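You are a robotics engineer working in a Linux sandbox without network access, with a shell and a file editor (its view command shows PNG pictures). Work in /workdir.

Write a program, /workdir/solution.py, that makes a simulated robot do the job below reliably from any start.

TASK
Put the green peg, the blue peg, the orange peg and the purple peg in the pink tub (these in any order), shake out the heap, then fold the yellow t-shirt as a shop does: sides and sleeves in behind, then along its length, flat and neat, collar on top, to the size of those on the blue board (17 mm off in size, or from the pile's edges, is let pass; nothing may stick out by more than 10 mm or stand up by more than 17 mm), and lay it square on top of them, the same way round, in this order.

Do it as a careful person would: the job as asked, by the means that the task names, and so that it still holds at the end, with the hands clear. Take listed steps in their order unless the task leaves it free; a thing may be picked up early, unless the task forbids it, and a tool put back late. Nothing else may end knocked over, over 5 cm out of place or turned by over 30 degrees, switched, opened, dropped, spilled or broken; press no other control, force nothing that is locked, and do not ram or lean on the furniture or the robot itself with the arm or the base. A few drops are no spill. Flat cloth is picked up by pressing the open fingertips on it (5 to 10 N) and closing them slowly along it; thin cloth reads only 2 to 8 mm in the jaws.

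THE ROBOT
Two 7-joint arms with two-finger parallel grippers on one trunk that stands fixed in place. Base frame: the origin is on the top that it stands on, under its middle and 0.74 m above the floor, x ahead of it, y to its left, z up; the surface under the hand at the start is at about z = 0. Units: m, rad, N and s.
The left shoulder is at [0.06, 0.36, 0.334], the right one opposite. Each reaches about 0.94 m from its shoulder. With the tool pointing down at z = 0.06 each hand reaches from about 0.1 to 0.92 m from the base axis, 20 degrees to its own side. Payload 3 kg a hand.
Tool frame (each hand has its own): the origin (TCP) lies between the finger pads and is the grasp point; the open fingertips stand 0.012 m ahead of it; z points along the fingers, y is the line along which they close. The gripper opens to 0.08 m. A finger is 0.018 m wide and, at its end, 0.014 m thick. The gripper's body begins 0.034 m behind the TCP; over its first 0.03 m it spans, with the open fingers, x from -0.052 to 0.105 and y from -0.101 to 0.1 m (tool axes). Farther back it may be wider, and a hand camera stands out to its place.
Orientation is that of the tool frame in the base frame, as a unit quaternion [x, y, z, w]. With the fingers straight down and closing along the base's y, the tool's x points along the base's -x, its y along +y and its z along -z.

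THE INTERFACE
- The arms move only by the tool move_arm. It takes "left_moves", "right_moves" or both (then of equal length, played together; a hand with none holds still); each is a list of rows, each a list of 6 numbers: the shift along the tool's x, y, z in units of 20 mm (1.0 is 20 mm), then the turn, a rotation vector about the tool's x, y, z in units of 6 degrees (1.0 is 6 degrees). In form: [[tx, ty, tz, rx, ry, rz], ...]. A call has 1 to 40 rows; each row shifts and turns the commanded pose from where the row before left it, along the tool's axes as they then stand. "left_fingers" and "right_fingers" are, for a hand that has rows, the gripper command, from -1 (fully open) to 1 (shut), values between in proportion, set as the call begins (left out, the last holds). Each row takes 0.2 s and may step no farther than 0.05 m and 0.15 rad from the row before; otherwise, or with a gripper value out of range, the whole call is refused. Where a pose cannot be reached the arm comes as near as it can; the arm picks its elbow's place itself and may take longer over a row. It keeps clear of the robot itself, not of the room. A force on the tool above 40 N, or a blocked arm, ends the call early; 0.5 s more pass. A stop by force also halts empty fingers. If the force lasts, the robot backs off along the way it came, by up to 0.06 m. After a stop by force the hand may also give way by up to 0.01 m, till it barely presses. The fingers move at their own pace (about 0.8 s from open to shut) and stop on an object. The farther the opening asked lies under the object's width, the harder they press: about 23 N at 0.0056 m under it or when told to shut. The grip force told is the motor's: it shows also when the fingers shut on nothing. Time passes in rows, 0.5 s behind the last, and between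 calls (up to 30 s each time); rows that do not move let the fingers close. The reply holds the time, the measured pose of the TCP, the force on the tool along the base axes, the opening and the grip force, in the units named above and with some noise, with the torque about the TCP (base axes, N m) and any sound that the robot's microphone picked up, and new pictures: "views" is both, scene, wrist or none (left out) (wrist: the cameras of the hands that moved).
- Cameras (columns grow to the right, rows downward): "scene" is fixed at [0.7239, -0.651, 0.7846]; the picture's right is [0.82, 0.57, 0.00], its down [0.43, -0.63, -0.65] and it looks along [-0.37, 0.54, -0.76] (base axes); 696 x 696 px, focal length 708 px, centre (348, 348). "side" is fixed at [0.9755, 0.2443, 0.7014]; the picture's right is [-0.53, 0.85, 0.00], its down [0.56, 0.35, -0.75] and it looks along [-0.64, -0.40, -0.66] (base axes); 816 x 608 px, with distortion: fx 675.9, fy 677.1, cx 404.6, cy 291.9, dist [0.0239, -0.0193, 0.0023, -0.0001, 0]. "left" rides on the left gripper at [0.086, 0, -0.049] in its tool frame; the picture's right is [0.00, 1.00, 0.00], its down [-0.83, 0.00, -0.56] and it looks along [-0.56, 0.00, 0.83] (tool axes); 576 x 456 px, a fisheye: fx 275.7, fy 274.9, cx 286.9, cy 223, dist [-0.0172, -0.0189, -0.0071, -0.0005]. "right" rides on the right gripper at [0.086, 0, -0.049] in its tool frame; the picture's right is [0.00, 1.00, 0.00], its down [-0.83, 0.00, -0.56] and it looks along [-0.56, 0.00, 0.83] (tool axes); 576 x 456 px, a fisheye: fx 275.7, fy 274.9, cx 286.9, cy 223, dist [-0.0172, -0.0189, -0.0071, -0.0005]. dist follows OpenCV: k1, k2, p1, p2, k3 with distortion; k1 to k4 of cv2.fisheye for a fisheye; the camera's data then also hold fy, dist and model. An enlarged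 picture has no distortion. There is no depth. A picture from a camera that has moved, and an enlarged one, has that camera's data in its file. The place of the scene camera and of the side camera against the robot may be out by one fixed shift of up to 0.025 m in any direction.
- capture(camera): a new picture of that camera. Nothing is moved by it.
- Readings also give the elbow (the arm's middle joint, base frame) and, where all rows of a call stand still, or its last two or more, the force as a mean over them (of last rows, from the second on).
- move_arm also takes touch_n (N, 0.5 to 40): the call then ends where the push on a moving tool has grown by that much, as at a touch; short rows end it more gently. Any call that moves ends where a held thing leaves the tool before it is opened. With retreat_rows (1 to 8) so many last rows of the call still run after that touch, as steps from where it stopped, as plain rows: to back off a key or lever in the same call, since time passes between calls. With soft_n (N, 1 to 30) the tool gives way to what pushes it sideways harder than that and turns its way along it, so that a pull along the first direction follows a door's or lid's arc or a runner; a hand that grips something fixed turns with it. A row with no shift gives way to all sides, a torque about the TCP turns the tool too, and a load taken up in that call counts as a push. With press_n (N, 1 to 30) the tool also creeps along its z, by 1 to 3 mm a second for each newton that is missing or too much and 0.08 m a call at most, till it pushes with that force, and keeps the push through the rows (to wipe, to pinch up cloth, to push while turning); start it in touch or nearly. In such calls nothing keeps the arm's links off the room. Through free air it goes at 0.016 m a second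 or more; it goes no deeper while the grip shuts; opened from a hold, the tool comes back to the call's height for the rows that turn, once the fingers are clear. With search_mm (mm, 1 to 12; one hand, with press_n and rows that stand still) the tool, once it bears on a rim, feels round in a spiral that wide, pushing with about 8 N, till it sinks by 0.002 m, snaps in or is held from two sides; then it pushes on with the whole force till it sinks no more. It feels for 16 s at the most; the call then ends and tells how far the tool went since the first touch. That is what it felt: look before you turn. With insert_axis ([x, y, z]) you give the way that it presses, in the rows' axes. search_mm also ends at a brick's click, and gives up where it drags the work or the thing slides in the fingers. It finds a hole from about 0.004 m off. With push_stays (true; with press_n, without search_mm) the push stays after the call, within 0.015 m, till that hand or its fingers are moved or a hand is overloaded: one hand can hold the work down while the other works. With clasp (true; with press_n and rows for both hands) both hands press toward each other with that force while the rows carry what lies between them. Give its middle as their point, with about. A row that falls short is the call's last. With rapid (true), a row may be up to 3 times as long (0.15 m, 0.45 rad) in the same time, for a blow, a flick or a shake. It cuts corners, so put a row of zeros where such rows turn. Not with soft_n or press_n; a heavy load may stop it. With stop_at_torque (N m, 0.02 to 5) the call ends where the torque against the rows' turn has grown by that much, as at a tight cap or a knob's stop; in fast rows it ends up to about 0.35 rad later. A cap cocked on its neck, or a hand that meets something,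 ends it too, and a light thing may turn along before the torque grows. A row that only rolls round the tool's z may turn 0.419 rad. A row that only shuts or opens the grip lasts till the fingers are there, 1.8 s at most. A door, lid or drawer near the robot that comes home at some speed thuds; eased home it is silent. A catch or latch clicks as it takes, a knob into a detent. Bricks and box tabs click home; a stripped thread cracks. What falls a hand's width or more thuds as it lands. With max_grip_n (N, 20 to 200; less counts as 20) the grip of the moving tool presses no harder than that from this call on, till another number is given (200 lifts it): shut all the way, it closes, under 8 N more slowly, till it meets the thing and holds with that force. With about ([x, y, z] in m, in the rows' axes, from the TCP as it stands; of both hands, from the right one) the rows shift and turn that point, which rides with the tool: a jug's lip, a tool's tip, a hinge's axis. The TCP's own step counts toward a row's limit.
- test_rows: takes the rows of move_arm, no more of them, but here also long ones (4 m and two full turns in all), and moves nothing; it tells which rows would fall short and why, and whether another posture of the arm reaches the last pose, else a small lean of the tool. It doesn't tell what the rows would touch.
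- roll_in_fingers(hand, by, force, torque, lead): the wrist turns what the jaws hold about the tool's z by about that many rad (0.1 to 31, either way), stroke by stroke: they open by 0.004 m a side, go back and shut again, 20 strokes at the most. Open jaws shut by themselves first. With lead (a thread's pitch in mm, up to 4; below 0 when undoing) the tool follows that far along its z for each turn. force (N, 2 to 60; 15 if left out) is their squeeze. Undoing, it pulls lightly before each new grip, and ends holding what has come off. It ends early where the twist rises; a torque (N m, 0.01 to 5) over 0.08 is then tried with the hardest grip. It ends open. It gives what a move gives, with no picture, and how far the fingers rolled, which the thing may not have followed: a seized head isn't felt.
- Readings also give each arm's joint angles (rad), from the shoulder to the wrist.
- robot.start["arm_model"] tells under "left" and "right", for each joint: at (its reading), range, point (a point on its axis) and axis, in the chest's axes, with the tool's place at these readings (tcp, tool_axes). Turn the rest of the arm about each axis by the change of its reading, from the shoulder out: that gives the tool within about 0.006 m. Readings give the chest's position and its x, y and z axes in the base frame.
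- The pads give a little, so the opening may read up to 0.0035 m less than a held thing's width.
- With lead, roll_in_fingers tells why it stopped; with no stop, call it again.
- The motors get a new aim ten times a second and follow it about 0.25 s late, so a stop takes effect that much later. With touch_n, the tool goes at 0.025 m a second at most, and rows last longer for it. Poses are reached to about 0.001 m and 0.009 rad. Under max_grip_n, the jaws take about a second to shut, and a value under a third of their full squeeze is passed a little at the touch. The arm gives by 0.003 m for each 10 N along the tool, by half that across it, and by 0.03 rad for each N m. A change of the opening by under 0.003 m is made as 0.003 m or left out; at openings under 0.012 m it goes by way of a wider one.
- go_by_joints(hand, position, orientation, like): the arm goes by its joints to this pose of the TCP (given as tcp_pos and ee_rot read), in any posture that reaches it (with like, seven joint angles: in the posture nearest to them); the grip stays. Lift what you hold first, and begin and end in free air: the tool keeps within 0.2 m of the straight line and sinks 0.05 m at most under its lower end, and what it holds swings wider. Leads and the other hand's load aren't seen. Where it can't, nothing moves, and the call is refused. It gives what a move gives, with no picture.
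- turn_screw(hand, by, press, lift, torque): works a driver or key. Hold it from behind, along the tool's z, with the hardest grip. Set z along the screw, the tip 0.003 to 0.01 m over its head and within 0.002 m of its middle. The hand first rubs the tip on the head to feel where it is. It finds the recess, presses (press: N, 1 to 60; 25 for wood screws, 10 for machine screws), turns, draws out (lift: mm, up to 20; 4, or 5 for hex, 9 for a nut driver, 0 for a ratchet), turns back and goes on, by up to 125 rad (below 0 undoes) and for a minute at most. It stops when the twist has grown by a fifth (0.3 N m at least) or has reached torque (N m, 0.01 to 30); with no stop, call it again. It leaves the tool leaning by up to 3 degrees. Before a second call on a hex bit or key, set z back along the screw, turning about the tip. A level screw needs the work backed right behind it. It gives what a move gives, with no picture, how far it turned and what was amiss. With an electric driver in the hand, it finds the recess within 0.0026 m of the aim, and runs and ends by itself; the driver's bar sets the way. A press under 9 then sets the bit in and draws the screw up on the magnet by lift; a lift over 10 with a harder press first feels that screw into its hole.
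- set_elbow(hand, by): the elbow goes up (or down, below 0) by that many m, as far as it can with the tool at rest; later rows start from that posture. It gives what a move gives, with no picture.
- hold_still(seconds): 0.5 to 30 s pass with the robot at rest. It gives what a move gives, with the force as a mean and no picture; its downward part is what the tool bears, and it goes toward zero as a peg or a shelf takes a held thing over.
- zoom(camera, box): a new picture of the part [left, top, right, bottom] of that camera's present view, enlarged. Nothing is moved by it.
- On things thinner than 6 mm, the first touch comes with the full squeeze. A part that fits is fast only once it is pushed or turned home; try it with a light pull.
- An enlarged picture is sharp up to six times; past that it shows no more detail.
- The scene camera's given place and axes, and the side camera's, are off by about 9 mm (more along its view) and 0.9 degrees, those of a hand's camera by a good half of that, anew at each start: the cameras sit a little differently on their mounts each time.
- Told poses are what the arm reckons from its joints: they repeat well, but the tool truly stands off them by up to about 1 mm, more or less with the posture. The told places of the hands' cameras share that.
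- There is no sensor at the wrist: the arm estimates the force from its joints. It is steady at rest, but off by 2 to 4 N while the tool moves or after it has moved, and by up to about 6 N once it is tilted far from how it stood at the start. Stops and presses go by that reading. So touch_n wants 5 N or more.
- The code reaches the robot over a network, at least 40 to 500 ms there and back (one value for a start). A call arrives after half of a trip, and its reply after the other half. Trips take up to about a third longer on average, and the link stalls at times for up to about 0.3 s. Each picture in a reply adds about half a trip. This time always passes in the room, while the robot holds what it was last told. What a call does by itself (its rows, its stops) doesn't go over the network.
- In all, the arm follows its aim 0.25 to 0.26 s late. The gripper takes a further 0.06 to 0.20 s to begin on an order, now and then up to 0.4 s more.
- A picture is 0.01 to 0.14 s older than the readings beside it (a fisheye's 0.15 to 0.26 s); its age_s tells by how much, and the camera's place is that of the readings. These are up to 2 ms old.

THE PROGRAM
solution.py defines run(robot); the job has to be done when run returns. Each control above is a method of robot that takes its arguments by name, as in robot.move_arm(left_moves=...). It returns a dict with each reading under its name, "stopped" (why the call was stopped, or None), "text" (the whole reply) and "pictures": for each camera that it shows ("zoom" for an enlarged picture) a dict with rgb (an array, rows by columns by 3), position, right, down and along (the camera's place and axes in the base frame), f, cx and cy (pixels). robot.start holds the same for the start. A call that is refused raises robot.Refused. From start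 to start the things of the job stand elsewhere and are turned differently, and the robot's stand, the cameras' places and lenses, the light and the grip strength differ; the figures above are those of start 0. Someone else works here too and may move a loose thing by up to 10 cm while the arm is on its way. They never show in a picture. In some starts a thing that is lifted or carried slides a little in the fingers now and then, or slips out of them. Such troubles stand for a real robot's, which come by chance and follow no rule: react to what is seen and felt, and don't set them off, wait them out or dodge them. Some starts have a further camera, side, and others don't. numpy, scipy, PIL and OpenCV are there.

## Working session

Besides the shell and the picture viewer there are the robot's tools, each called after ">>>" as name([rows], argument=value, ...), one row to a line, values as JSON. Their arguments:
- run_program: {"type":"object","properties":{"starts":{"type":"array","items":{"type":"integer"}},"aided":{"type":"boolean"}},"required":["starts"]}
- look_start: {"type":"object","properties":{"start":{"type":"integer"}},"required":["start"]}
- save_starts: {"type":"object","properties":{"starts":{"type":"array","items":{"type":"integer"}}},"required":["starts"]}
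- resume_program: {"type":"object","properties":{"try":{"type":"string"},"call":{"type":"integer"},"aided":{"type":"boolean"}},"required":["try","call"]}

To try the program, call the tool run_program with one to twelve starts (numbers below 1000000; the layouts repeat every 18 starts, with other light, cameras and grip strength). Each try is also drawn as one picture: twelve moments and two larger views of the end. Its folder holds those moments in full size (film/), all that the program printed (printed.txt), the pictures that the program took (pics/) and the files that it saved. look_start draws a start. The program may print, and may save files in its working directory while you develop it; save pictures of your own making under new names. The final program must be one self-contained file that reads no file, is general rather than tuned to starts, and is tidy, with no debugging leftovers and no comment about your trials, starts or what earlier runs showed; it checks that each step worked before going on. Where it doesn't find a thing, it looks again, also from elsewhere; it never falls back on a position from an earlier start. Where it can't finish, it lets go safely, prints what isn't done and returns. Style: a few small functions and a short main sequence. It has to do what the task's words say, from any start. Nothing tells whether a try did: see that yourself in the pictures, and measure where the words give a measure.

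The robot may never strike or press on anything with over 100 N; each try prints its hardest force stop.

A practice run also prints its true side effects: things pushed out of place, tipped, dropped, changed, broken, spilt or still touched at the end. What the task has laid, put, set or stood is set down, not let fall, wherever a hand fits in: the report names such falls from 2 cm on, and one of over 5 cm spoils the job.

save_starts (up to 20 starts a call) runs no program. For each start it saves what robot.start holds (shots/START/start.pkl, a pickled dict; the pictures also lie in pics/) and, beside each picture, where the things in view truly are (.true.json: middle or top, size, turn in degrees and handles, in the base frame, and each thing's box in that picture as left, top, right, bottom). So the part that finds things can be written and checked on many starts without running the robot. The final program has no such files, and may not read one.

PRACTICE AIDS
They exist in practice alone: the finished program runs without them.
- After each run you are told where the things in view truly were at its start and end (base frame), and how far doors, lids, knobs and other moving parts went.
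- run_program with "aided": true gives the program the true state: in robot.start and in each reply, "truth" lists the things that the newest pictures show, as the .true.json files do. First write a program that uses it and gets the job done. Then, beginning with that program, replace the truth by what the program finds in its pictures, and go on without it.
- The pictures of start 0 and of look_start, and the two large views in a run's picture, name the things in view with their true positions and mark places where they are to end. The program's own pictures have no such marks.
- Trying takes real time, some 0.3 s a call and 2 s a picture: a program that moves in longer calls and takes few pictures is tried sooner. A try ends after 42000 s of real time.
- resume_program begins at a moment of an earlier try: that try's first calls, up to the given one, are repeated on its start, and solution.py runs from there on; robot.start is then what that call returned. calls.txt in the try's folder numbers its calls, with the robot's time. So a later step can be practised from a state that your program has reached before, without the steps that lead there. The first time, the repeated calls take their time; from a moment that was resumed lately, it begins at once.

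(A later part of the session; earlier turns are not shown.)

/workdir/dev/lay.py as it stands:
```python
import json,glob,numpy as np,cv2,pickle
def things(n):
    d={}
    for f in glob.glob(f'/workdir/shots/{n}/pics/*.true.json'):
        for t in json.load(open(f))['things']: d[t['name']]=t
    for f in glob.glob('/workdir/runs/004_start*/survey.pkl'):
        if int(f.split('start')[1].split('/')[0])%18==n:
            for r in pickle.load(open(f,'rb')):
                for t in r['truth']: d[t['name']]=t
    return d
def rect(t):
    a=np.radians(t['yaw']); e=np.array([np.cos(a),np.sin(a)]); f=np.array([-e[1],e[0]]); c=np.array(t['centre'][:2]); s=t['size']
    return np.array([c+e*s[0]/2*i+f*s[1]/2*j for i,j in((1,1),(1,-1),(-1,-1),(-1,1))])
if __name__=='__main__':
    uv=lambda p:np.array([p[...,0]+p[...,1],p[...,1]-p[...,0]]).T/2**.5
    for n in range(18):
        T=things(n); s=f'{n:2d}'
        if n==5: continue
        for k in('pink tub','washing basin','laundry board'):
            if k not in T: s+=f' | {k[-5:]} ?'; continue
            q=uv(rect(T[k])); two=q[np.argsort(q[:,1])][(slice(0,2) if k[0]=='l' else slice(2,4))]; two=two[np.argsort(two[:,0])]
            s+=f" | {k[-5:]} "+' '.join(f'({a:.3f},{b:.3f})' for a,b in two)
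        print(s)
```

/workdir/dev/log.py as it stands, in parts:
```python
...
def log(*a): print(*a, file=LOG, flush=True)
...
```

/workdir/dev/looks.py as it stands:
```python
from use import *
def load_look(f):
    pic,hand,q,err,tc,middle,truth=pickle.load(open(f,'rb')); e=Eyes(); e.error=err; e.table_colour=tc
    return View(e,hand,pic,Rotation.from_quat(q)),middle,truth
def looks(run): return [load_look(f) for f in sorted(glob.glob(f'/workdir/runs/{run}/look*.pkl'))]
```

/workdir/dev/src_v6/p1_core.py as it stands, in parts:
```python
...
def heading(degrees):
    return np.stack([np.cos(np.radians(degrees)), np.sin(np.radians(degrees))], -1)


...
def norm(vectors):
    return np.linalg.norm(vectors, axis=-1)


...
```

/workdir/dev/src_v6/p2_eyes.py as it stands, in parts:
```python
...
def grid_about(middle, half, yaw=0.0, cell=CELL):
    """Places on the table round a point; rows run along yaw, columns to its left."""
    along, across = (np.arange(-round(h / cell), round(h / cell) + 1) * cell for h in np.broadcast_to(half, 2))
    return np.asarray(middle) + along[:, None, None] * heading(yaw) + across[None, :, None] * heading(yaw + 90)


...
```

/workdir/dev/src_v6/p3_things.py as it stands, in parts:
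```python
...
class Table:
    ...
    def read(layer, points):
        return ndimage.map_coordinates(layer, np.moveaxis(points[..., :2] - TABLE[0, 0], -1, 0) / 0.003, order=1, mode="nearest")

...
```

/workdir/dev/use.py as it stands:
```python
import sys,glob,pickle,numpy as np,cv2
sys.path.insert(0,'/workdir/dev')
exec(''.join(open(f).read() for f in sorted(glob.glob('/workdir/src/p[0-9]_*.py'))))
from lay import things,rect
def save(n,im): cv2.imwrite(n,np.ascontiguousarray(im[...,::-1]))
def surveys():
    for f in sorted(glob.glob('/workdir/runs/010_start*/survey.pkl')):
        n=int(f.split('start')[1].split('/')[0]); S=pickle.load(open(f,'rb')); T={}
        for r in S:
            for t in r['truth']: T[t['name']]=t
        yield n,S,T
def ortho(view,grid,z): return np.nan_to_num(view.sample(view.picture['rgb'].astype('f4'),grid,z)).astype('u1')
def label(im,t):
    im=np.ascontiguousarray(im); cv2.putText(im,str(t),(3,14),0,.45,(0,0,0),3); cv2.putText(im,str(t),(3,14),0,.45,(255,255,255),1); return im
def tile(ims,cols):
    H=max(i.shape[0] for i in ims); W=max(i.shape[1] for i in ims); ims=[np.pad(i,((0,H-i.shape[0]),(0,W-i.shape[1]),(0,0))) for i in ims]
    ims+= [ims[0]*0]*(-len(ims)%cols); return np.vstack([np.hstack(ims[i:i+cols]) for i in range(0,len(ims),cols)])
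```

>>> run_program(starts=[216,218,220,225,229,228], aided=true)

```text
start 216: the program ran to its end; ended at 308 s after 107 calls; force stops 0; side effects: ts shirt is still touched; picture: runs/021_start216/film.png
truly, at the start (base frame, m): green peg middle [0.622, 0.008, 0.009], turned 157.0 degrees; tub top [0.553, -0.319, 0.004], turned 114.0 degrees; blue peg middle [0.556, 0.096, 0.009], turned 135.0 degrees; orange peg middle [0.479, 0.177, 0.009], turned 149.0 degrees; purple peg middle [0.545, -0.037, 0.009], turned -84.0 degrees; yellow t-shirt middle [0.464, -0.528, 0.032], its own corners (two of the hem, then the upper outer ends) [[0.522, -0.473, 0.001], [0.471, -0.526, 0.001], [0.362, -0.484, 0.001], [0.555, -0.551, 0.001]], the middle of its top edge [0.385, -0.565, 0.005], 21% lying open; pink tub middle [0.553, -0.319, 0.028], turned 114.0 degrees; washing basin middle [0.765, -0.215, 0.03], turned 133.0 degrees; folded white t-shirt middle [0.262, 0.258, 0.039], turned 135.0 degrees
truly, at the end (base frame, m): green peg middle [0.536, -0.311, 0.013], turned 68.0 degrees; tub top [0.553, -0.319, 0.004], turned 114.0 degrees; blue peg middle [0.569, -0.321, 0.013], turned 69.0 degrees; orange peg middle [0.547, -0.335, 0.03], turned 157.0 degrees; purple peg middle [0.558, -0.303, 0.03], turned -21.0 degrees; yellow t-shirt middle [0.268, 0.274, 0.063], its own corners (two of the hem, then the upper outer ends) [[0.254, 0.16, 0.056], [0.125, 0.278, 0.044], [0.185, 0.255, 0.062], [0.228, 0.251, 0.055]], the middle of its top edge [0.19, 0.2, 0.051], 29% lying open; pink tub middle [0.553, -0.319, 0.028], turned 114.0 degrees
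calls 107 real 5947

start 218: the program ran to its end; ended at 319 s after 107 calls; force stops 0; side effects: ts shirt is still touched; picture: runs/021_start218/film.png
truly, at the start (base frame, m): green peg middle [0.625, 0.03, 0.009], turned 109.0 degrees; tub top [0.584, -0.331, 0.004], turned 142.0 degrees; blue peg middle [0.423, -0.004, 0.009], turned -14.0 degrees; orange peg middle [0.475, 0.162, 0.009], turned 157.0 degrees; purple peg middle [0.534, -0.005, 0.009], turned 109.0 degrees; yellow t-shirt middle [0.521, -0.531, 0.032], its own corners (two of the hem, then the upper outer ends) [[0.567, -0.466, 0.001], [0.527, -0.528, 0.001], [0.412, -0.508, 0.001], [0.615, -0.536, 0.001]], the middle of its top edge [0.45, -0.583, 0.005], 20% lying open; pink tub middle [0.584, -0.331, 0.028], turned 142.0 degrees; washing basin middle [0.795, -0.237, 0.03], turned 134.0 degrees
truly, at the end (base frame, m): green peg middle [0.563, -0.333, 0.013], turned 97.0 degrees; tub top [0.584, -0.331, 0.004], turned 142.0 degrees; blue peg middle [0.6, -0.327, 0.013], turned -83.0 degrees; orange peg middle [0.586, -0.349, 0.03], turned -175.0 degrees; purple peg middle [0.587, -0.313, 0.03], turned -173.0 degrees; yellow t-shirt middle [0.236, 0.216, 0.063], its own corners (two of the hem, then the upper outer ends) [[0.195, 0.119, 0.055], [0.101, 0.25, 0.04], [0.169, 0.195, 0.058], [0.207, 0.182, 0.054]], the middle of its top edge [0.156, 0.131, 0.051], 31% lying open; pink tub middle [0.584, -0.331, 0.028], turned 142.0 degrees
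calls 107 real 6164

start 220: the program ran to its end; ended at 321 s after 111 calls; force stops 0; side effects: none; picture: runs/021_start220/film.png
truly, at the start (base frame, m): green peg middle [0.561, -0.073, 0.009], turned 160.0 degrees; tub top [0.527, -0.421, 0.004], turned 135.0 degrees; blue peg middle [0.469, 0.011, 0.009], turned 123.0 degrees; orange peg middle [0.413, 0.098, 0.009], turned 134.0 degrees; purple peg middle [0.42, -0.09, 0.009], turned 149.0 degrees; yellow t-shirt middle [0.427, -0.616, 0.032], its own corners (two of the hem, then the upper outer ends) [[0.479, -0.556, 0.001], [0.434, -0.613, 0.001], [0.321, -0.582, 0.001], [0.521, -0.63, 0.001]], the middle of its top edge [0.352, -0.66, 0.005], 21% lying open; pink tub middle [0.527, -0.421, 0.028], turned 135.0 degrees; washing basin middle [0.687, -0.283, 0.03], turned 141.0 degrees
truly, at the end (base frame, m): green peg middle [0.504, -0.419, 0.013], turned 90.0 degrees; tub top [0.527, -0.421, 0.004], turned 135.0 degrees; blue peg middle [0.542, -0.424, 0.013], turned 90.0 degrees; orange peg middle [0.527, -0.441, 0.03], turned 179.0 degrees; purple peg middle [0.526, -0.406, 0.03], turned -180.0 degrees; yellow t-shirt middle [0.181, 0.146, 0.062], its own corners (two of the hem, then the upper outer ends) [[0.13, 0.057, 0.055], [0.091, 0.219, 0.006], [0.079, 0.158, 0.06], [0.121, 0.138, 0.059]], the middle of its top edge [0.11, 0.055, 0.052], 31% lying open; pink tub middle [0.527, -0.421, 0.028], turned 135.0 degrees
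calls 111 real 5755

start 225: the program ran to its end; ended at 342 s after 109 calls; force stops 0; side effects: ts shirt is still touched; picture: runs/021_start225/film.png
truly, at the start (base frame, m): green peg middle [0.625, 0.013, 0.009], turned 131.0 degrees; tub top [0.568, -0.315, 0.004], turned 124.0 degrees; blue peg middle [0.534, 0.085, 0.009], turned 171.0 degrees; orange peg middle [0.48, 0.149, 0.009], turned 146.0 degrees; purple peg middle [0.496, -0.135, 0.009], turned 49.0 degrees; yellow t-shirt middle [0.499, -0.551, 0.032], its own corners (two of the hem, then the upper outer ends) [[0.536, -0.481, 0.001], [0.505, -0.548, 0.001], [0.388, -0.543, 0.001], [0.593, -0.544, 0.001]], the middle of its top edge [0.436, -0.612, 0.005], 21% lying open; pink tub middle [0.568, -0.315, 0.028], turned 124.0 degrees; washing basin middle [0.729, -0.18, 0.03], turned 139.0 degrees
truly, at the end (base frame, m): green peg middle [0.554, -0.301, 0.013], turned 81.0 degrees; tub top [0.568, -0.315, 0.004], turned 124.0 degrees; blue peg middle [0.586, -0.319, 0.013], turned -102.0 degrees; orange peg middle [0.566, -0.332, 0.03], turned 170.0 degrees; purple peg middle [0.57, -0.298, 0.03], turned -11.0 degrees; yellow t-shirt middle [0.264, 0.294, 0.065], its own corners (two of the hem, then the upper outer ends) [[0.234, 0.206, 0.057], [0.127, 0.273, 0.057], [0.201, 0.274, 0.062], [0.226, 0.248, 0.058]], the middle of its top edge [0.202, 0.212, 0.051], 28% lying open; pink tub middle [0.568, -0.315, 0.028], turned 124.0 degrees
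calls 109 real 6322

start 229: the program ran to its end; ended at 337 s after 107 calls; force stops 0; side effects: none; picture: runs/021_start229/film.png
truly, at the start (base frame, m): green peg middle [0.635, 0.015, 0.009], turned 168.0 degrees; tub top [0.561, -0.334, 0.004], turned 138.0 degrees; blue peg middle [0.575, 0.07, 0.009], turned 82.0 degrees; orange peg middle [0.48, 0.144, 0.009], turned 126.0 degrees; purple peg middle [0.583, -0.033, 0.009], turned 155.0 degrees; yellow t-shirt middle [0.498, -0.54, 0.032], its own corners (two of the hem, then the upper outer ends) [[0.566, -0.501, 0.001], [0.505, -0.54, 0.001], [0.409, -0.474, 0.001], [0.581, -0.584, 0.001]], the middle of its top edge [0.412, -0.558, 0.005], 21% lying open; pink tub middle [0.561, -0.334, 0.028], turned 138.0 degrees; washing basin middle [0.726, -0.208, 0.03], turned 139.0 degrees; folded white t-shirt middle [0.237, 0.233, 0.039], turned 161.0 degrees; folded red t-shirt middle [0.239, 0.235, 0.018], turned 158.0 degrees; laundry board middle [0.241, 0.234, 0.004], turned 160.0 degrees
truly, at the end (base frame, m): green peg middle [0.54, -0.335, 0.013], turned 90.0 degrees; tub top [0.561, -0.334, 0.004], turned 138.0 degrees; blue peg middle [0.576, -0.337, 0.013], turned 91.0 degrees; orange peg middle [0.562, -0.354, 0.03], turned 178.0 degrees; purple peg middle [0.563, -0.317, 0.03], turned 179.0 degrees; yellow t-shirt middle [0.231, 0.252, 0.062], its own corners (two of the hem, then the upper outer ends) [[0.274, 0.145, 0.057], [0.101, 0.213, 0.012], [0.178, 0.203, 0.062], [0.201, 0.209, 0.061]], the middle of its top edge [0.198, 0.149, 0.051], 30% lying open; pink tub middle [0.561, -0.334, 0.028], turned 138.0 degrees
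calls 107 real 6062

start 228: the program ran to its end; ended at 284 s after 106 calls; force stops 0; side effects: none; picture: runs/021_start228/film.png
truly, at the start (base frame, m): green peg middle [0.612, 0.007, 0.009], turned 130.0 degrees; tub top [0.595, -0.343, 0.004], turned 138.0 degrees; blue peg middle [0.549, 0.079, 0.009], turned 134.0 degrees; orange peg middle [0.504, 0.159, 0.009], turned 116.0 degrees; purple peg middle [0.48, -0.018, 0.009], turned 150.0 degrees; yellow t-shirt middle [0.51, -0.508, 0.032], its own corners (two of the hem, then the upper outer ends) [[0.561, -0.447, 0.001], [0.517, -0.505, 0.001], [0.404, -0.475, 0.001], [0.604, -0.52, 0.001]], the middle of its top edge [0.436, -0.553, 0.005], 21% lying open; pink tub middle [0.595, -0.343, 0.028], turned 138.0 degrees
truly, at the end (base frame, m): green peg middle [0.572, -0.34, 0.013], turned 92.0 degrees; tub top [0.595, -0.343, 0.004], turned 138.0 degrees; blue peg middle [0.607, -0.344, 0.013], turned 89.0 degrees; orange peg middle [0.596, -0.361, 0.03], turned -178.0 degrees; purple peg middle [0.593, -0.324, 0.03], turned -177.0 degrees; yellow t-shirt middle [0.406, 0.266, 0.024], its own corners (two of the hem, then the upper outer ends) [[0.382, 0.133, 0.007], [0.418, 0.308, 0.008], [0.534, 0.201, 0.003], [0.496, 0.181, 0.011]], the middle of its top edge [0.396, 0.235, 0.015], 20% lying open; folded white t-shirt middle [0.231, 0.201, 0.039], turned 136.0 degrees; folded red t-shirt middle [0.234, 0.2, 0.018], turned 130.0 degrees; laundry board middle [0.237, 0.199, 0.004], turned 131.0 degrees; pink tub middle [0.595, -0.343, 0.028], turned 138.0 degrees
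Looking again: the cloth isn't in the fingers.
Looking again: the shirt isn't in full view.
Looking again: the shirt isn't in full view.
calls 106 real 5650
```

```bash
cd /workdir; cat dev/sl.sh; for s in 216 218 220 225 229 228; do echo == $s; awk '/NEXT stack/{f=1} f' runs/021_start$s/log.txt | grep -E "SHIRT|PILE|MOVED|nip|NEXT|stack" | cut -c1-420 | head -40 > /tmp/s$s.txt; wc -l /tmp/s$s.txt; done; cat /tmp/s216.txt
```

```text
#!/bin/bash
# sl.sh run [from-pattern] : compact log
f=/workdir/runs/$1/log.txt; l=$(grep -n "${2:-.}" $f | head -1 | cut -d: -f1)
tail -n +$l $f | grep -v "it has an f\|every row\| zoom " | sed 's/ el\[[^]]*\]//g; s/move_arm //; s/, 0\./,./g; s/\[0\./[./g; s/, -0\./,-./g; s/ real=[0-9]*//; s/\/play//; s/, /,/g' | awk '!(/SHIRT/ && $0==prev){print} /SHIRT/{prev=$0}'
== 216
20 /tmp/s216.txt
== 218
20 /tmp/s218.txt
== 220
20 /tmp/s220.txt
== 225
20 /tmp/s225.txt
== 229
20 /tmp/s229.txt
== 228
0 /tmp/s228.txt
   NEXT stack yaw 38.3 len 0.452 middle [ 0.373 -0.025] front True Site(hem=array([0.563, 0.108]), yaw=45, middle=array([ 0.40743651, -0.04756349]))
      SHIRT {'centre': [0.361, -0.038, 0.008], 'corners': [[0.481, 0.175, 0.006], [0.162, -0.084, 0.005], [0.281, -0.229, 0.005], [0.595, 0.04, 0.005]], 'top_z': 0.027, 'own_corners': [[0.556, 0.092, 0.002], [0.52, 0.12, 0.002], [0.303, -0.139, 0.007], [0.268, -0.099, 0.005]], 'lies_open': 0.51, 'neck': [0.218, -0.171, 0.002]}
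93 zoom stack/see_pile/look_saved/look t=None real=4249 
      SHIRT {'centre': [0.361, -0.038, 0.008], 'corners': [[0.481, 0.175, 0.006], [0.162, -0.084, 0.005], [0.281, -0.229, 0.005], [0.595, 0.04, 0.005]], 'top_z': 0.027, 'own_corners': [[0.556, 0.092, 0.002], [0.52, 0.12, 0.002], [0.303, -0.139, 0.007], [0.268, -0.099, 0.005]], 'lies_open': 0.51, 'neck': [0.218, -0.171, 0.002]}
   PILE [0.2643 0.2583] [0.228 0.19 ] 43.5 TRUE ([0.262, 0.258, 0.039], 135.0)
96 move_arm pinch/nip/follow/play t=270.7 real=4311  | l6 [0.3394, 0.0176, 0.018] [-50, -16, 0] F[-1.4, 0.3, 8.6] g0.0546 0.2 el[0.25, 0.24, 0.57] | r6 [0.4219, -0.0803, 0.0183] [130, -22, 0] F[-0.2, 0.1, 9.6] g0.0544 0.1 el[0.22, -0.21, 0.58]
97 move_arm pinch/nip/shut/play t=273.5 real=4451  | l3 [0.3394, 0.0176, 0.0182] [-50, -16, 0] F[-2.0, 0.3, 10.1] g0.006 29.5 el[0.25, 0.24, 0.57] | r3 [0.422, -0.0797, 0.0182] [130, -22, 0] F[-0.3, -0.8, 9.4] g0.0056 27.2 el[0.21, -0.2, 0.58]
98 move_arm fold_shirt/stack/follow/play t=276.1 real=4549  | l8 [0.3383, 0.0166, 0.2963] [-48, 4, -3] F[-0.7, -0.8, -0.6] g0.0058 28.6 el[0.01, 0.3, 0.65] | r8 [0.421, -0.0811, 0.298] [130, -40, -3] F[0.6, 0.3, -2.7] g0.0052 26.7 el[0.1, -0.36, 0.66]
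      SHIRT {'centre': [0.366, -0.015, 0.203], 'corners': [[0.339, 0.073, 0.102], [0.26, 0.033, 0.133], [0.388, -0.099, 0.122], [0.464, -0.062, 0.108]], 'top_z': 0.31, 'own_corners': [[0.411, -0.05, 0.095], [0.326, 0.045, 0.092], [0.355, 0.01, 0.132], [0.351, 0.002, 0.157]], 'lies_open': 0.11, 'neck': [0.359, -0.015, 0.099]}
99 move_arm fold_shirt/stack/follow/play t=278.7 real=4669  | l9 [0.1426, 0.2162, 0.3005] [-48, 29, -40] F[3.1, -2.3, -0.4] g0.0054 27.3 el[-0.13, 0.38, 0.6] | r9 [0.2308, 0.1248, 0.2989] [130, -42, -25] F[-0.1, -0.2, -0.7] g0.0052 26.4 el[0.06, -0.34, 0.66]
      SHIRT {'centre': [0.166, 0.19, 0.211], 'corners': [[0.273, 0.154, 0.11], [0.11, 0.272, 0.127], [0.05, 0.198, 0.158], [0.234, 0.117, 0.293]], 'top_z': 0.314, 'own_corners': [[0.221, 0.16, 0.098], [0.092, 0.248, 0.11], [0.129, 0.219, 0.144], [0.151, 0.202, 0.159]], 'lies_open': 0.11, 'neck': [0.142, 0.194, 0.111]}
100 move_arm fold_shirt/stack/follow/play t=280.3 real=4790  | l4 [0.183, 0.2553, 0.2101] [-52, 24, -49] F[1.3, -3.2, -0.1] g0.0054 27.2 el[-0.02, 0.36, 0.65] | r4 [0.271, 0.1615, 0.2098] [132, -38, -23] F[-0.6, 0.6, 0.4] g0.0052 26.5 el[0.1, -0.25, 0.64]
      SHIRT {'centre': [0.201, 0.22, 0.124], 'corners': [[0.304, 0.181, 0.111], [0.142, 0.294, 0.058], [0.077, 0.24, 0.075], [0.244, 0.125, 0.045]], 'top_z': 0.221, 'own_corners': [[0.223, 0.159, 0.054], [0.118, 0.262, 0.027], [0.165, 0.246, 0.06], [0.199, 0.239, 0.065]], 'lies_open': 0.14, 'neck': [0.153, 0.199, 0.042]}
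101 move_arm stack/lay_down/follow/play t=282.2 real=4965  | l6 [0.2905, 0.3589, 0.0843] [-46, 11, -36] F[1.4, -1.6, -0.9] g0.0054 27.8 el[0.15, 0.37, 0.65] | r6 [0.3804, 0.265, 0.0855] [133, -35, -15] F[-1.1, -1.9, 1.1] g0.0052 25.7 el[0.18, -0.12, 0.52]
      SHIRT {'centre': [0.266, 0.272, 0.064], 'corners': [[0.396, 0.266, 0.061], [0.265, 0.384, 0.061], [0.125, 0.278, 0.044], [0.282, 0.133, 0.056]], 'top_z': 0.1, 'own_corners': [[0.253, 0.161, 0.058], [0.125, 0.278, 0.044], [0.186, 0.255, 0.062], [0.227, 0.252, 0.055]], 'lies_open': 0.27, 'neck': [0.186, 0.201, 0.051]}
102 move_arm stack/lay_down/follow/play t=284.9 real=5151  | l10 [0.3202, 0.3853, 0.1721] [-47, 10, -35] F[1.4, 0.1, -0.7] g0.0204 0.0 el[0.08, 0.37, 0.66] | r10 [0.4424, 0.2562, 0.1723] [134, -35, -15] F[0.6, 0.6, 0.2] g0.0204 0.0 el[0.18, -0.14, 0.55]
      SHIRT {'centre': [0.268, 0.274, 0.063], 'corners': [[0.409, 0.286, 0.065], [0.279, 0.393, 0.078], [0.125, 0.278, 0.044], [0.288, 0.135, 0.057]], 'top_z': 0.097, 'own_corners': [[0.254, 0.16, 0.056], [0.125, 0.278, 0.044], [0.185, 0.255, 0.062], [0.228, 0.251, 0.055]], 'lies_open': 0.29, 'neck': [0.19, 0.2, 0.051]}
      SHIRT {'centre': [0.268, 0.274, 0.063], 'corners': [[0.409, 0.286, 0.065], [0.279, 0.393, 0.078], [0.125, 0.278, 0.044], [0.288, 0.135, 0.057]], 'top_z': 0.097, 'own_corners': [[0.254, 0.16, 0.056], [0.125, 0.278, 0.044], [0.185, 0.255, 0.062], [0.228, 0.251, 0.055]], 'lies_open': 0.29, 'neck': [0.19, 0.2, 0.051]}
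      SHIRT {'centre': [0.268, 0.274, 0.063], 'corners': [[0.409, 0.286, 0.065], [0.279, 0.393, 0.078], [0.125, 0.278, 0.044], [0.288, 0.135, 0.057]], 'top_z': 0.097, 'own_corners': [[0.254, 0.16, 0.056], [0.125, 0.278, 0.044], [0.185, 0.255, 0.062], [0.228, 0.251, 0.055]], 'lies_open': 0.29, 'neck': [0.19, 0.2, 0.051]}
      SHIRT {'centre': [0.268, 0.274, 0.063], 'corners': [[0.409, 0.286, 0.065], [0.279, 0.393, 0.078], [0.125, 0.278, 0.044], [0.288, 0.135, 0.057]], 'top_z': 0.097, 'own_corners': [[0.254, 0.16, 0.056], [0.125, 0.278, 0.044], [0.185, 0.255, 0.062], [0.228, 0.251, 0.055]], 'lies_open': 0.29, 'neck': [0.19, 0.2, 0.051]}
```

View /workdir/runs/021_start216/film.png

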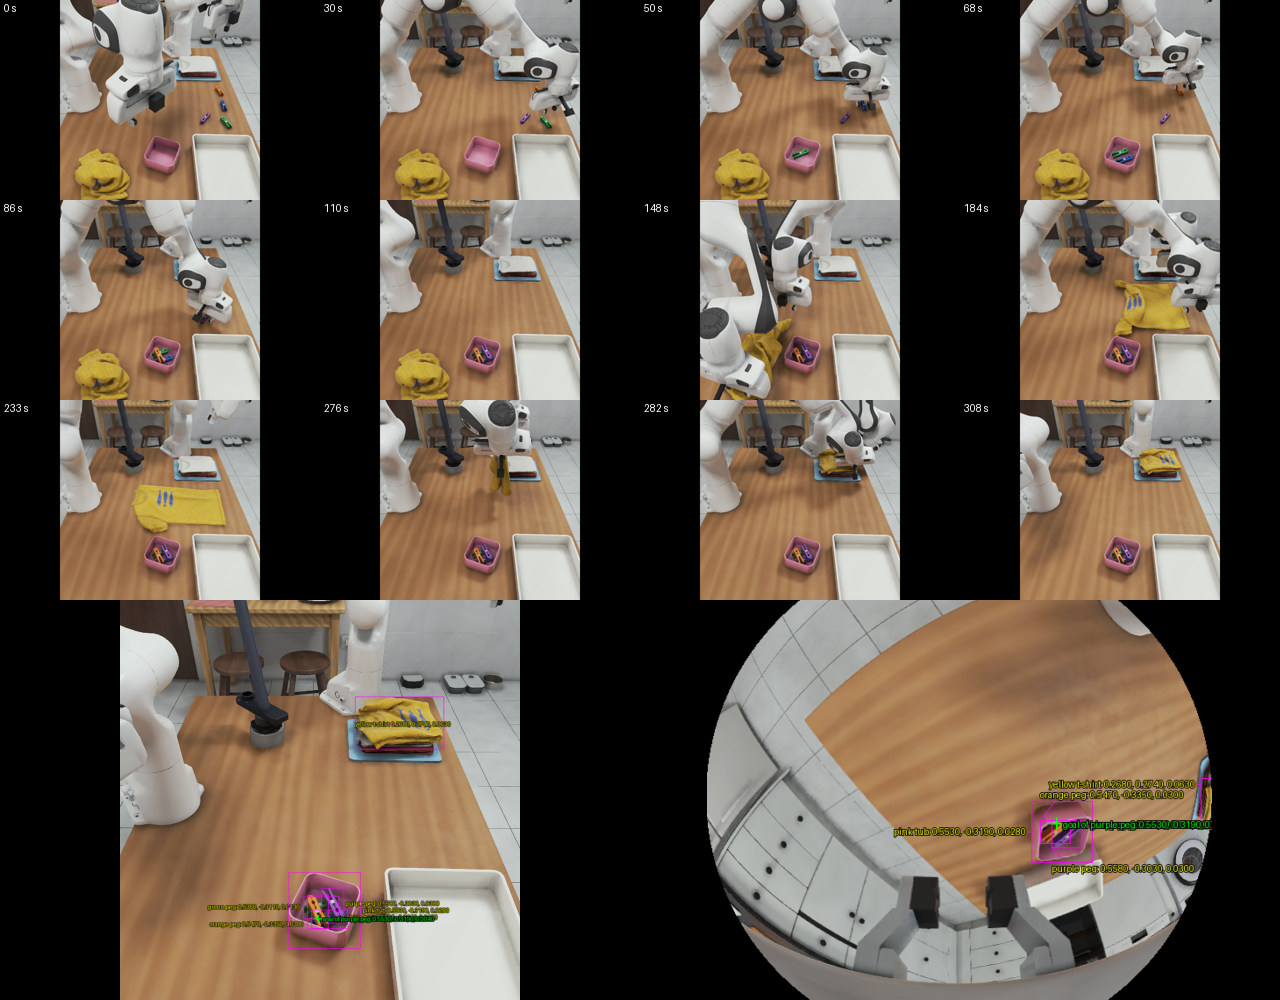

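```bash
cd /workdir; cat dev/t_looks.py; for s in 216 218 220 225 229 228; do ls runs/021_start$s/*.pkl | sed 's/.*look//; s/.pkl//' | tr '\n' ' '; echo; done; ls runs/021_start216/pics | tail -40 | tr '\n' ' '
cat > dev/t_end.py <<'E'
from use import *
import re
for run in sys.argv[1:]:
    L=open(f'/workdir/runs/{run}/log.txt').read().split('NEXT stack')
    if len(L)<2: print(run,'no stack'); continue
    L=L[-1]; m=re.search(r'PILE \[(.*?)\] \[(.*?)\] (\S+) TRUE (.*)',L); c,y=eval(m.group(4)); y-=90; ax=heading(np.array([y,y+90]))
    print(run,'pile',c,y,'seen',m.group(1),m.group(2),m.group(3)); prev=None
    for line in L.split('\n'):
        if 'nip/shut' in line: print('    nip',re.findall(r'\] (\[[^\]]*\]) F(\[[^\]]*\]) g(\S+)',line))
        if 'MOVED' in line or 'stopped' in line: print(line[:200])
        if 'SHIRT' in line and line!=prev:
            prev=line; t=eval(line.split('SHIRT')[1]); f=lambda p:'(%4d,%4d,%3d)'%(*(1000*ax@(np.array(p[:2])-c[:2])),1000*p[2])
            C=np.array(t['corners'])[:,:2]; S=(C-c[:2])@ax.T
            print('   top %.3f'%t['top_z'],'u[%4d %4d] v[%4d %4d]'%(*(1000*np.r_[S[:,0].min(),S[:,0].max(),S[:,1].min(),S[:,1].max()]),),'size',np.round([norm(C[0]-C[1]),norm(C[1]-C[2])],3),'hem',f(t['own_corners'][0]),f(t['own_corners'][1]),'cuff',f(t['own_corners'][2]),f(t['own_corners'][3]),'neck',f(t['neck']))
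E
cd dev; python3 t_end.py 021_start{216,218,220,225,229}
```

```text
from looks import *
# t_looks.py run yaw half first [last]: ortho tiles of the looks, 1 px = 1.25 mm
ims=[]
for spec in sys.argv[4:]:
    run,sel=spec.split(':'); L=looks(run)
    for i in map(int,sel.split(',')):
        if i>=len(L): continue
        v,m,t=L[i]; c=np.array(t['centre'][:2]) if t and norm(np.array(t['centre'][:2])-m)<0.15 else m
        g=grid_about(c,float(sys.argv[2]),float(sys.argv[1]),float(sys.argv[2])/190); z=t['centre'][2] if t and c is not m else 0.05
        im=np.ascontiguousarray(ortho(v,g,z)[::-1,::-1]); s=0.05*190/float(sys.argv[2])
        for k in range(-8,9):
            p=int(round(190+k*s)); cv2.line(im,(p,375),(p,380),(255,255,255),1); cv2.line(im,(0,p),(5,p),(255,255,255),1)
        ims.append(label(im,f"{run[-3:]}:{i} top {t.get('top_z')}"))
save('v/a.jpg',tile(ims,int(sys.argv[3])))
042 044 052 065 075 083 091 093 104 
042 044 052 065 075 083 091 093 104 
042 044 052 066 077 085 095 097 108 
042 044 052 066 077 085 093 095 106 
042 044 052 065 075 083 091 093 104 
042 044 054 056 058 060 062 064 066 068 074 076 084 092 100 
125_right.json 125_right.png 125_scene.json 125_scene.png 126_left.json 126_left.png 126_right.json 126_right.png 126_scene.json 126_scene.png 127_left.json 127_left.png 127_right.json 127_right.png 127_scene.json 127_scene.png 128_left.json 128_left.png 128_right.json 128_right.png 128_scene.json 128_scene.png 130_left.json 130_left.png 130_right.json 130_right.png 131_zoom.json 131_zoom.png 132_left.json 132_left.png 132_right.json 132_right.png 132_scene.json 132_scene.png 133_left.json 133_left.png 133_right.json 133_right.png 133_scene.json 133_scene.png 021_start216 pile [0.262, 0.258, 0.039] 45.0 seen 0.2643 0.2583 0.228 0.19  43.5
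   top 0.027 u[-330   96] v[-389 -171] size [0.411 0.188] hem (  90,-325,  2) (  84,-280,  2) cuff (-251,-309,  7) (-248,-256,  5) neck (-334,-272,  2)
    nip [('[-50, -16, 0]', '[-2.0, 0.3, 10.1]', '0.006'), ('[130, -22, 0]', '[-0.3, -0.8, 9.4]', '0.0056')]
   top 0.310 u[-163  -76] v[-369 -157] size [0.089 0.184] hem (-112,-323, 95) (-105,-195, 92) cuff (-109,-241,132) (-118,-243,157) neck (-124,-261, 99)
   top 0.314 u[-192  -65] v[ -81  117] size [0.201 0.095] hem ( -98, -40, 98) (-127, 113,110) cuff (-121,  66,144) (-118,  38,159) neck (-130,  39,111)
   top 0.221 u[-143  -24] v[ -84  118] size [0.198 0.085] hem ( -97, -42, 54) ( -98, 104, 27) cuff ( -77,  60, 60) ( -57,  31, 65) neck (-118,  35, 42)
   top 0.100 u[ -82  100] v[-102  111] size [0.176 0.176] hem ( -74, -62, 58) ( -82, 111, 44) cuff ( -55,  51, 62) ( -28,  20, 55) neck ( -94,  13, 51)
   top 0.097 u[ -82  123] v[-105  111] size [0.168 0.192] hem ( -74, -63, 56) ( -82, 111, 44) cuff ( -56,  52, 62) ( -28,  19, 55) neck ( -91,   9, 51)
021_start218 pile [0.23, 0.206, 0.039] 36.0 seen 0.2306 0.2066 0.228 0.188 34.8
   top 0.029 u[-213  215] v[-438 -215] size [0.166 0.414] hem ( 208,-341,  2) ( 192,-263,  1) cuff (-115,-364,  6) (-104,-376, 10) neck (-214,-363,  2)
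    nip [('[-46, -21, 0]', '[1.3, 0.0, 4.6]', '0.0048'), ('[134, -22, 0]', '[-0.1, 4.4, 5.6]', '0.0053')]
   top 0.315 u[ -56   55] v[-416 -230] size [0.159 0.071] hem (   5,-362, 92) (  -9,-249, 95) cuff (  -9,-310,150) (  11,-331,154) neck ( -25,-344,101)
   top 0.317 u[-170  -55] v[ -80  114] size [0.168 0.074] hem (-101, -38, 96) (-125,  82,105) cuff (-133,  27,156) ( -97,  -5,157) neck (-149,   3,107)
   top 0.229 u[-125  -17] v[ -89  120] size [0.077 0.211] hem ( -91, -39, 51) ( -89, 109, 30) cuff ( -80,  36, 67) ( -44,  -5, 68) neck (-119,   5, 28)
   top 0.100 u[ -85   93] v[-102  118] size [0.172 0.221] hem ( -78, -50, 56) ( -77, 110, 41) cuff ( -55,  26, 58) ( -32,  -5, 54) neck (-103, -17, 51)
   top 0.091 u[ -86  112] v[-101  118] size [0.174 0.221] hem ( -79, -49, 55) ( -78, 111, 40) cuff ( -55,  26, 58) ( -32,  -5, 54) neck (-103, -17, 51)
   top 0.091 u[ -86  112] v[-101  118] size [0.174 0.221] hem ( -79, -49, 55) ( -78, 111, 40) cuff ( -55,  26, 58) ( -32,  -5, 54) neck (-103, -17, 51)
021_start220 pile [0.174, 0.136, 0.039] 31.0 seen 0.1732 0.1349 0.228 0.19  29.9
   top 0.029 u[-145  293] v[-422 -160] size [0.171 0.41 ] hem ( 281,-261,  2) ( 267,-223,  2) cuff ( -36,-345,  8) ( -53,-304,  5) neck (-134,-340,  2)
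    nip [('[-47, -12, 0]', '[1.4, -1.7, 4.3]', '0.0053'), ('[133, -22, 0]', '[-0.4, 0.8, 10.0]', '0.0066')]
   top 0.312 u[  16  133] v[-379 -170] size [0.184 0.069] hem (  92,-308,100) (  61,-203,102) cuff (  68,-266,135) (  49,-259,155) neck (  68,-303, 92)
   top 0.319 u[-197  -89] v[ -79  115] size [0.078 0.196] hem (-135, -30,109) (-128,  96,106) cuff (-137,  33,135) (-151,  27,166) neck (-145, -21,106)
   top 0.228 u[-141  -34] v[ -85  140] size [0.066 0.202] hem ( -91, -37, 55) ( -55, 130, 30) cuff ( -86,  67, 55) ( -66,  31, 69) neck (-108, -25, 51)
   top 0.098 u[ -91   96] v[-109  125] size [0.164 0.236] hem ( -78, -45, 55) ( -28, 113,  7) cuff ( -70,  67, 60) ( -43,  29, 58) neck (-102, -32, 52)
   top 0.090 u[ -84  117] v[-112  113] size [0.182 0.226] hem ( -78, -45, 55) ( -28, 113,  6) cuff ( -70,  67, 60) ( -44,  29, 59) neck ( -96, -36, 52)
021_start225 pile [0.259, 0.276, 0.039] 49.0 seen 0.2611 0.2768 0.228 0.19  47.5
   top 0.024 u[-351   87] v[-387 -166] size [0.179 0.417] hem (  81,-288,  2) (  69,-226,  2) cuff (-251,-338,  8) (-254,-279,  4) neck (-347,-302,  2)
    nip [('[-36, -21, 0]', '[-0.8, -1.0, 8.8]', '0.0061'), ('[145, -22, 0]', '[1.5, 1.6, 12.2]', '0.0064')]
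   top 0.313 u[-194  -88] v[-342 -169] size [0.167 0.106] hem (-110,-296, 97) (-132,-178, 94) cuff (-133,-264,146) (-150,-240,166) neck (-165,-256,105)
   top 0.319 u[-169  -66] v[ -72  135] size [0.157 0.108] hem ( -88, -14,103) (-124, 106,108) cuff (-128,  44,155) (-135,  46,172) neck (-143,  49,123)
   top 0.227 u[-167  -29] v[ -74  100] size [0.176 0.123] hem ( -80, -12, 59) (-100, 100, 22) cuff ( -75,  49, 61) ( -74,  23, 69) neck (-119,  36, 36)
   top 0.101 u[ -88  103] v[ -86   96] size [0.164 0.181] hem ( -68, -26, 57) ( -88,  96, 58) cuff ( -39,  42, 62) ( -42,   7, 60) neck ( -86,   1, 51)
   top 0.100 u[ -88  123] v[ -87   97] size [0.161 0.201] hem ( -69, -27, 57) ( -88,  97, 57) cuff ( -39,  42, 62) ( -42,   6, 58) neck ( -85,   1, 51)
   top 0.100 u[ -88  123] v[ -87   97] size [0.161 0.201] hem ( -69, -27, 57) ( -88,  97, 58) cuff ( -39,  42, 62) ( -42,   6, 58) neck ( -85,   1, 51)
   top 0.100 u[ -88  123] v[ -87   97] size [0.161 0.201] hem ( -69, -27, 57) ( -88,  97, 57) cuff ( -39,  42, 62) ( -42,   6, 58) neck ( -85,   1, 51)
021_start229 pile [0.237, 0.233, 0.039] 71.0 seen 0.2373 0.2322 0.228 0.188 69.4
   top 0.028 u[-431   14] v[-429  -75] size [0.421 0.171] hem ( -47,-389,  2) (  -9,-305,  2) cuff (-320,-210,  3) (-327,-204, 17) neck (-400,-148,  2)
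    nip [('[-48, -20, 0]', '[1.3, 1.1, 11.4]', '0.0068'), ('[132, -22, 0]', '[-3.8, -1.4, 11.2]', '0.0065')]
   top 0.312 u[-291 -139] v[-346 -125] size [0.191 0.083] hem (-218,-290, 93) (-178,-193, 93) cuff (-192,-249,155) (-206,-227,163) neck (-229,-226, 98)
   top 0.318 u[-166  -51] v[ -85  115] size [0.203 0.08 ] hem ( -79, -41,102) (-103,  83,100) cuff ( -91,  20,162) (-118,  31,167) neck (-131,  17,107)
   top 0.240 u[-147  -11] v[ -80  119] size [0.2   0.096] hem ( -79, -45, 52) ( -82, 110, 32) cuff ( -67,  49, 68) ( -61,  31, 63) neck (-119,  23, 41)
   top 0.108 u[ -79   97] v[ -98  132] size [0.187 0.158] hem ( -69, -59, 55) ( -64, 122, 13) cuff ( -47,  46, 63) ( -34,  27, 61) neck ( -93,  11, 51)
   top 0.099 u[ -76  121] v[ -99  132] size [0.169 0.173] hem ( -71, -63, 57) ( -63, 122, 12) cuff ( -47,  46, 62) ( -34,  26, 61) neck ( -92,   9, 51)
```

```bash
cd /workdir/dev; cat looks.py; python3 - <<'E'
from looks import *
import re
ims=[]
for s in (216,218,220,225,229):
    run=f'021_start{s}'; L=looks(run); v,m,t=L[-1]
    txt=open(f'/workdir/runs/{run}/log.txt').read(); c,y=eval(re.findall(r'PILE .* TRUE (.*)',txt)[-1]); y-=90
    g=grid_about(c[:2],0.17,y,0.0008); im=np.ascontiguousarray(ortho(v,g,0.065)[::-1,::-1]); h=im.shape[0]//2
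    cv2.rectangle(im,(h-118,h-143),(h+118,h+143),(255,0,0),1); ims.append(label(im,s))
v,m,t=looks('021_start216')[-3]; ims.append(label(ortho(v,grid_about(t['centre'][:2],0.25,40,0.00118),0.01)[::-1,::-1],'strip'))
save('v/a.jpg',tile(ims,3))
E
```

```text
from use import *
def load_look(f):
    pic,hand,q,err,tc,middle,truth=pickle.load(open(f,'rb')); e=Eyes(); e.error=err; e.table_colour=tc
    return View(e,hand,pic,Rotation.from_quat(q)),middle,truth
def looks(run): return [load_look(f) for f in sorted(glob.glob(f'/workdir/runs/{run}/look*.pkl'))]
```

View /workdir/dev/v/a.jpg

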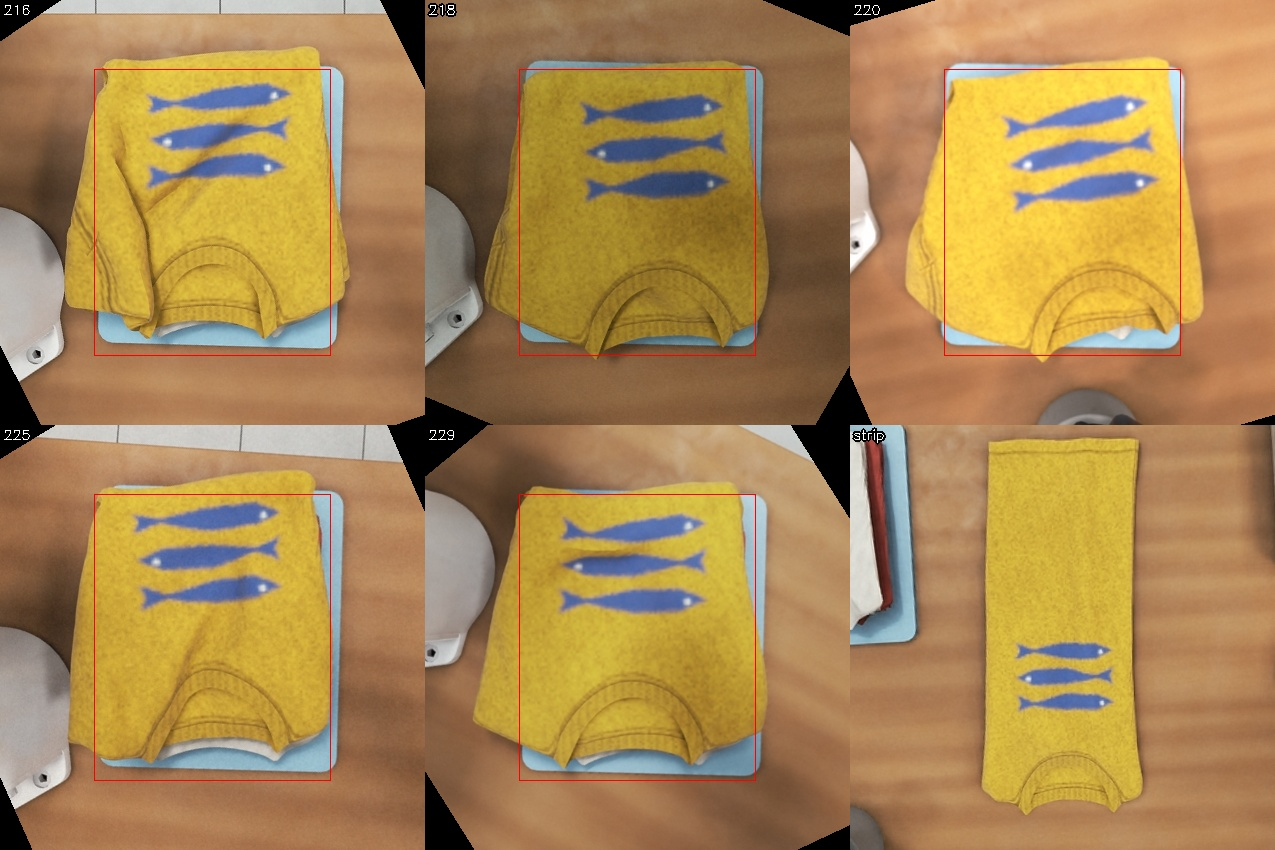

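```bash
cd /workdir; grep -E "NEXT|nip/shut|let_go" runs/021_start228/log.txt | sed 's/ el\[[^]]*\]//g; s/Site.*//' | cut -c1-260; echo; awk '/^[0-9]+ /{match($0,/t=[0-9.]+/); t=substr($0,RSTART+2,RLENGTH-2); match($0,/real=[0-9]+/); r=substr($0,RSTART+5,RLENGTH-5); if(t!="" && $1>40){printf "%s %s %.1f/%d; ", $1, substr($3,1,22), t-pt, r-pr}; if(t!=""){pt=t}; pr=r}' runs/021_start216/log.txt; cd dev; python3 t_looks.py 45 0.3 4 021_start228:0,2,3,4,10,11,12,13
```

```text
   NEXT pull_out yaw 55.0 len 0.198 middle [ 0.505 -0.505] front False 
48 move_arm pinch/nip/shut/play t=148.6 real=1131  | r3 [0.4006, -0.477, 0.0146] [-2, 0, 0] F[-0.9, -1.4, 5.3] g0.0068 3.5
49 move_arm pinch/nip/shut/play t=150.0 real=1175  | r3 [0.4006, -0.477, 0.0146] [-2, 0, 0] F[-0.9, -1.5, 5.2] g0.0068 4.0
50 move_arm pinch/nip/shut/play t=151.3 real=1210  | r3 [0.4006, -0.477, 0.0146] [-2, 0, 0] F[-1.0, -1.4, 5.2] g0.0068 3.1
51 move_arm pinch/nip/shut/play t=152.7 real=1244  | r3 [0.4006, -0.477, 0.0146] [-2, 0, 0] F[-1.0, -1.4, 5.3] g0.0068 3.0
52 move_arm fold_shirt/let_go/follow/play t=155.2 real=1341  | r3 [0.401, -0.4776, 0.1486] [-2, 0, 0] F[0.3, -0.3, -0.8] g0.0064 3.1
69 move_arm fold_shirt/let_go/follow/play t=191.3 real=3315  | r18 [0.448, -0.5986, 0.0519] [-147, 22, 0] F[-0.4, 0.4, 1.2] g0.0042 25.7
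70 move_arm fold_shirt/let_go/follow/play t=193.0 real=3479 stopped in row 1 (right hand): the force on the tool changed by as much as was asked; the commanded pose now lies on the row's line, as far along as the tool got | r1 [0.4479, -0.6, 0.0402] [-147, 22,
71 move_arm fold_shirt/let_go/follow/play t=195.2 real=3687  | r3 [0.4478, -0.5999, 0.0408] [-147, 22, 0] F[-0.5, -1.0, 1.4] g0.035 0.0
72 move_arm fold_shirt/let_go/follow/play t=196.5 real=3736  | r3 [0.4483, -0.5998, 0.1472] [-147, 22, 0] F[-0.7, 1.3, -0.5] g0.0352 0.0
   NEXT pull_out yaw 55.0 len 0.236 middle [ 0.419 -0.629] front False 
80 move_arm pinch/nip/shut/play t=214.4 real=4040  | r3 [0.4383, -0.5189, 0.0192] [72, 0, -1] F[3.0, 0.3, 19.3] g0.0062 21.4
   NEXT pull_out yaw 55.0 len 0.230 middle [ 0.391 -0.387] front False 
88 move_arm pinch/nip/shut/play t=237.2 real=4419  | l3 [0.3706, -0.2688, 0.0141] [-86, 0, 0] F[-1.0, 0.5, 4.5] g0.005 25.9
   NEXT pull_out yaw 55.0 len 0.248 middle [ 0.388 -0.168] front False 
96 move_arm pinch/nip/shut/play t=257.7 real=4848  | l3 [0.3958, -0.0424, 0.0131] [-85, 0, 0] F[0.1, 0.4, 1.6] g0.0034 25.7
   NEXT pull_out yaw 55.0 len 0.248 middle [0.441 0.046] front False 
104 move_arm pinch/nip/shut/play t=277.9 real=5332  | l3 [0.4652, 0.1711, 0.0138] [-88, 5, 0] F[-0.4, 1.0, 1.2] g0.0018 26.7

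41 look/go/travel/play 8.0/49; 43 look/go/travel/play 5.3/27; 45 ready/go/travel/play 3.6/15; 47 pinch/nip/follow/play 1.9/48; 48 pinch/nip/shut/play 2.6/116; 49 lay_down/lay_down/foll 3.4/132; 50 lay_down/lay_down/foll 2.6/52; 51 look/go/travel/play 3.6/15; 53 ready/go/travel/play 6.8/21; 55 pinch/nip/follow/play 1.8/23; 56 pinch/nip/shut/play 2.6/84; 57 fold_shirt/spread/foll 4.7/412; 58 fold_shirt/spread/foll 1.7/129; 59 fold_shirt/spread/foll 2.2/151; 60 fold_shirt/spread/foll 0.8/56; 61 fold_shirt/spread/shak 3.0/231; 62 lay_down/lay_down/foll 4.0/257; 63 lay_down/lay_down/foll 2.5/133; 64 look/go/travel/play 4.9/48; 66 ready/go/travel/play 7.4/30; 68 pinch/nip/follow/play 1.9/41; 69 pinch/nip/shut/play 2.5/100; 70 fold_shirt/lay_flat/fo 3.2/97; 71 fold_shirt/lay_flat/sh 2.1/47; 72 lay_down/lay_down/foll 5.4/203; 73 lay_down/lay_down/foll 3.2/88; 74 look/go/travel/play 4.0/17; 76 ready/go/travel/play 10.3/40; 78 pinch/nip/follow/play 1.8/63; 79 pinch/nip/shut/play 2.6/193; 80 lay_down/lay_down/foll 3.3/135; 81 lay_down/lay_down/foll 2.9/92; 82 look/go/travel/play 6.5/26; 84 ready/go/travel/play 6.2/22; 86 pinch/nip/follow/play 1.9/41; 87 pinch/nip/shut/play 2.6/95; 88 lay_down/lay_down/foll 3.4/110; 89 lay_down/lay_down/foll 2.9/41; 90 look/go/travel/play 5.0/16; 92 look/go/travel/play 3.2/12; 94 ready/go/travel/play 10.2/29; 96 pinch/nip/follow/play 2.1/32; 97 pinch/nip/shut/play 2.8/140; 98 fold_shirt/stack/follo 2.6/98; 99 fold_shirt/stack/follo 2.6/120; 100 fold_shirt/stack/follo 1.6/121; 101 stack/lay_down/follow/ 1.9/175; 102 stack/lay_down/follow/ 2.7/186; 103 look/go/travel/play 6.5/231; 105 go/travel/play 5.8/322; 106 go/travel/play 5.4/124; 107 go/travel/play 5.1/112; 
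```

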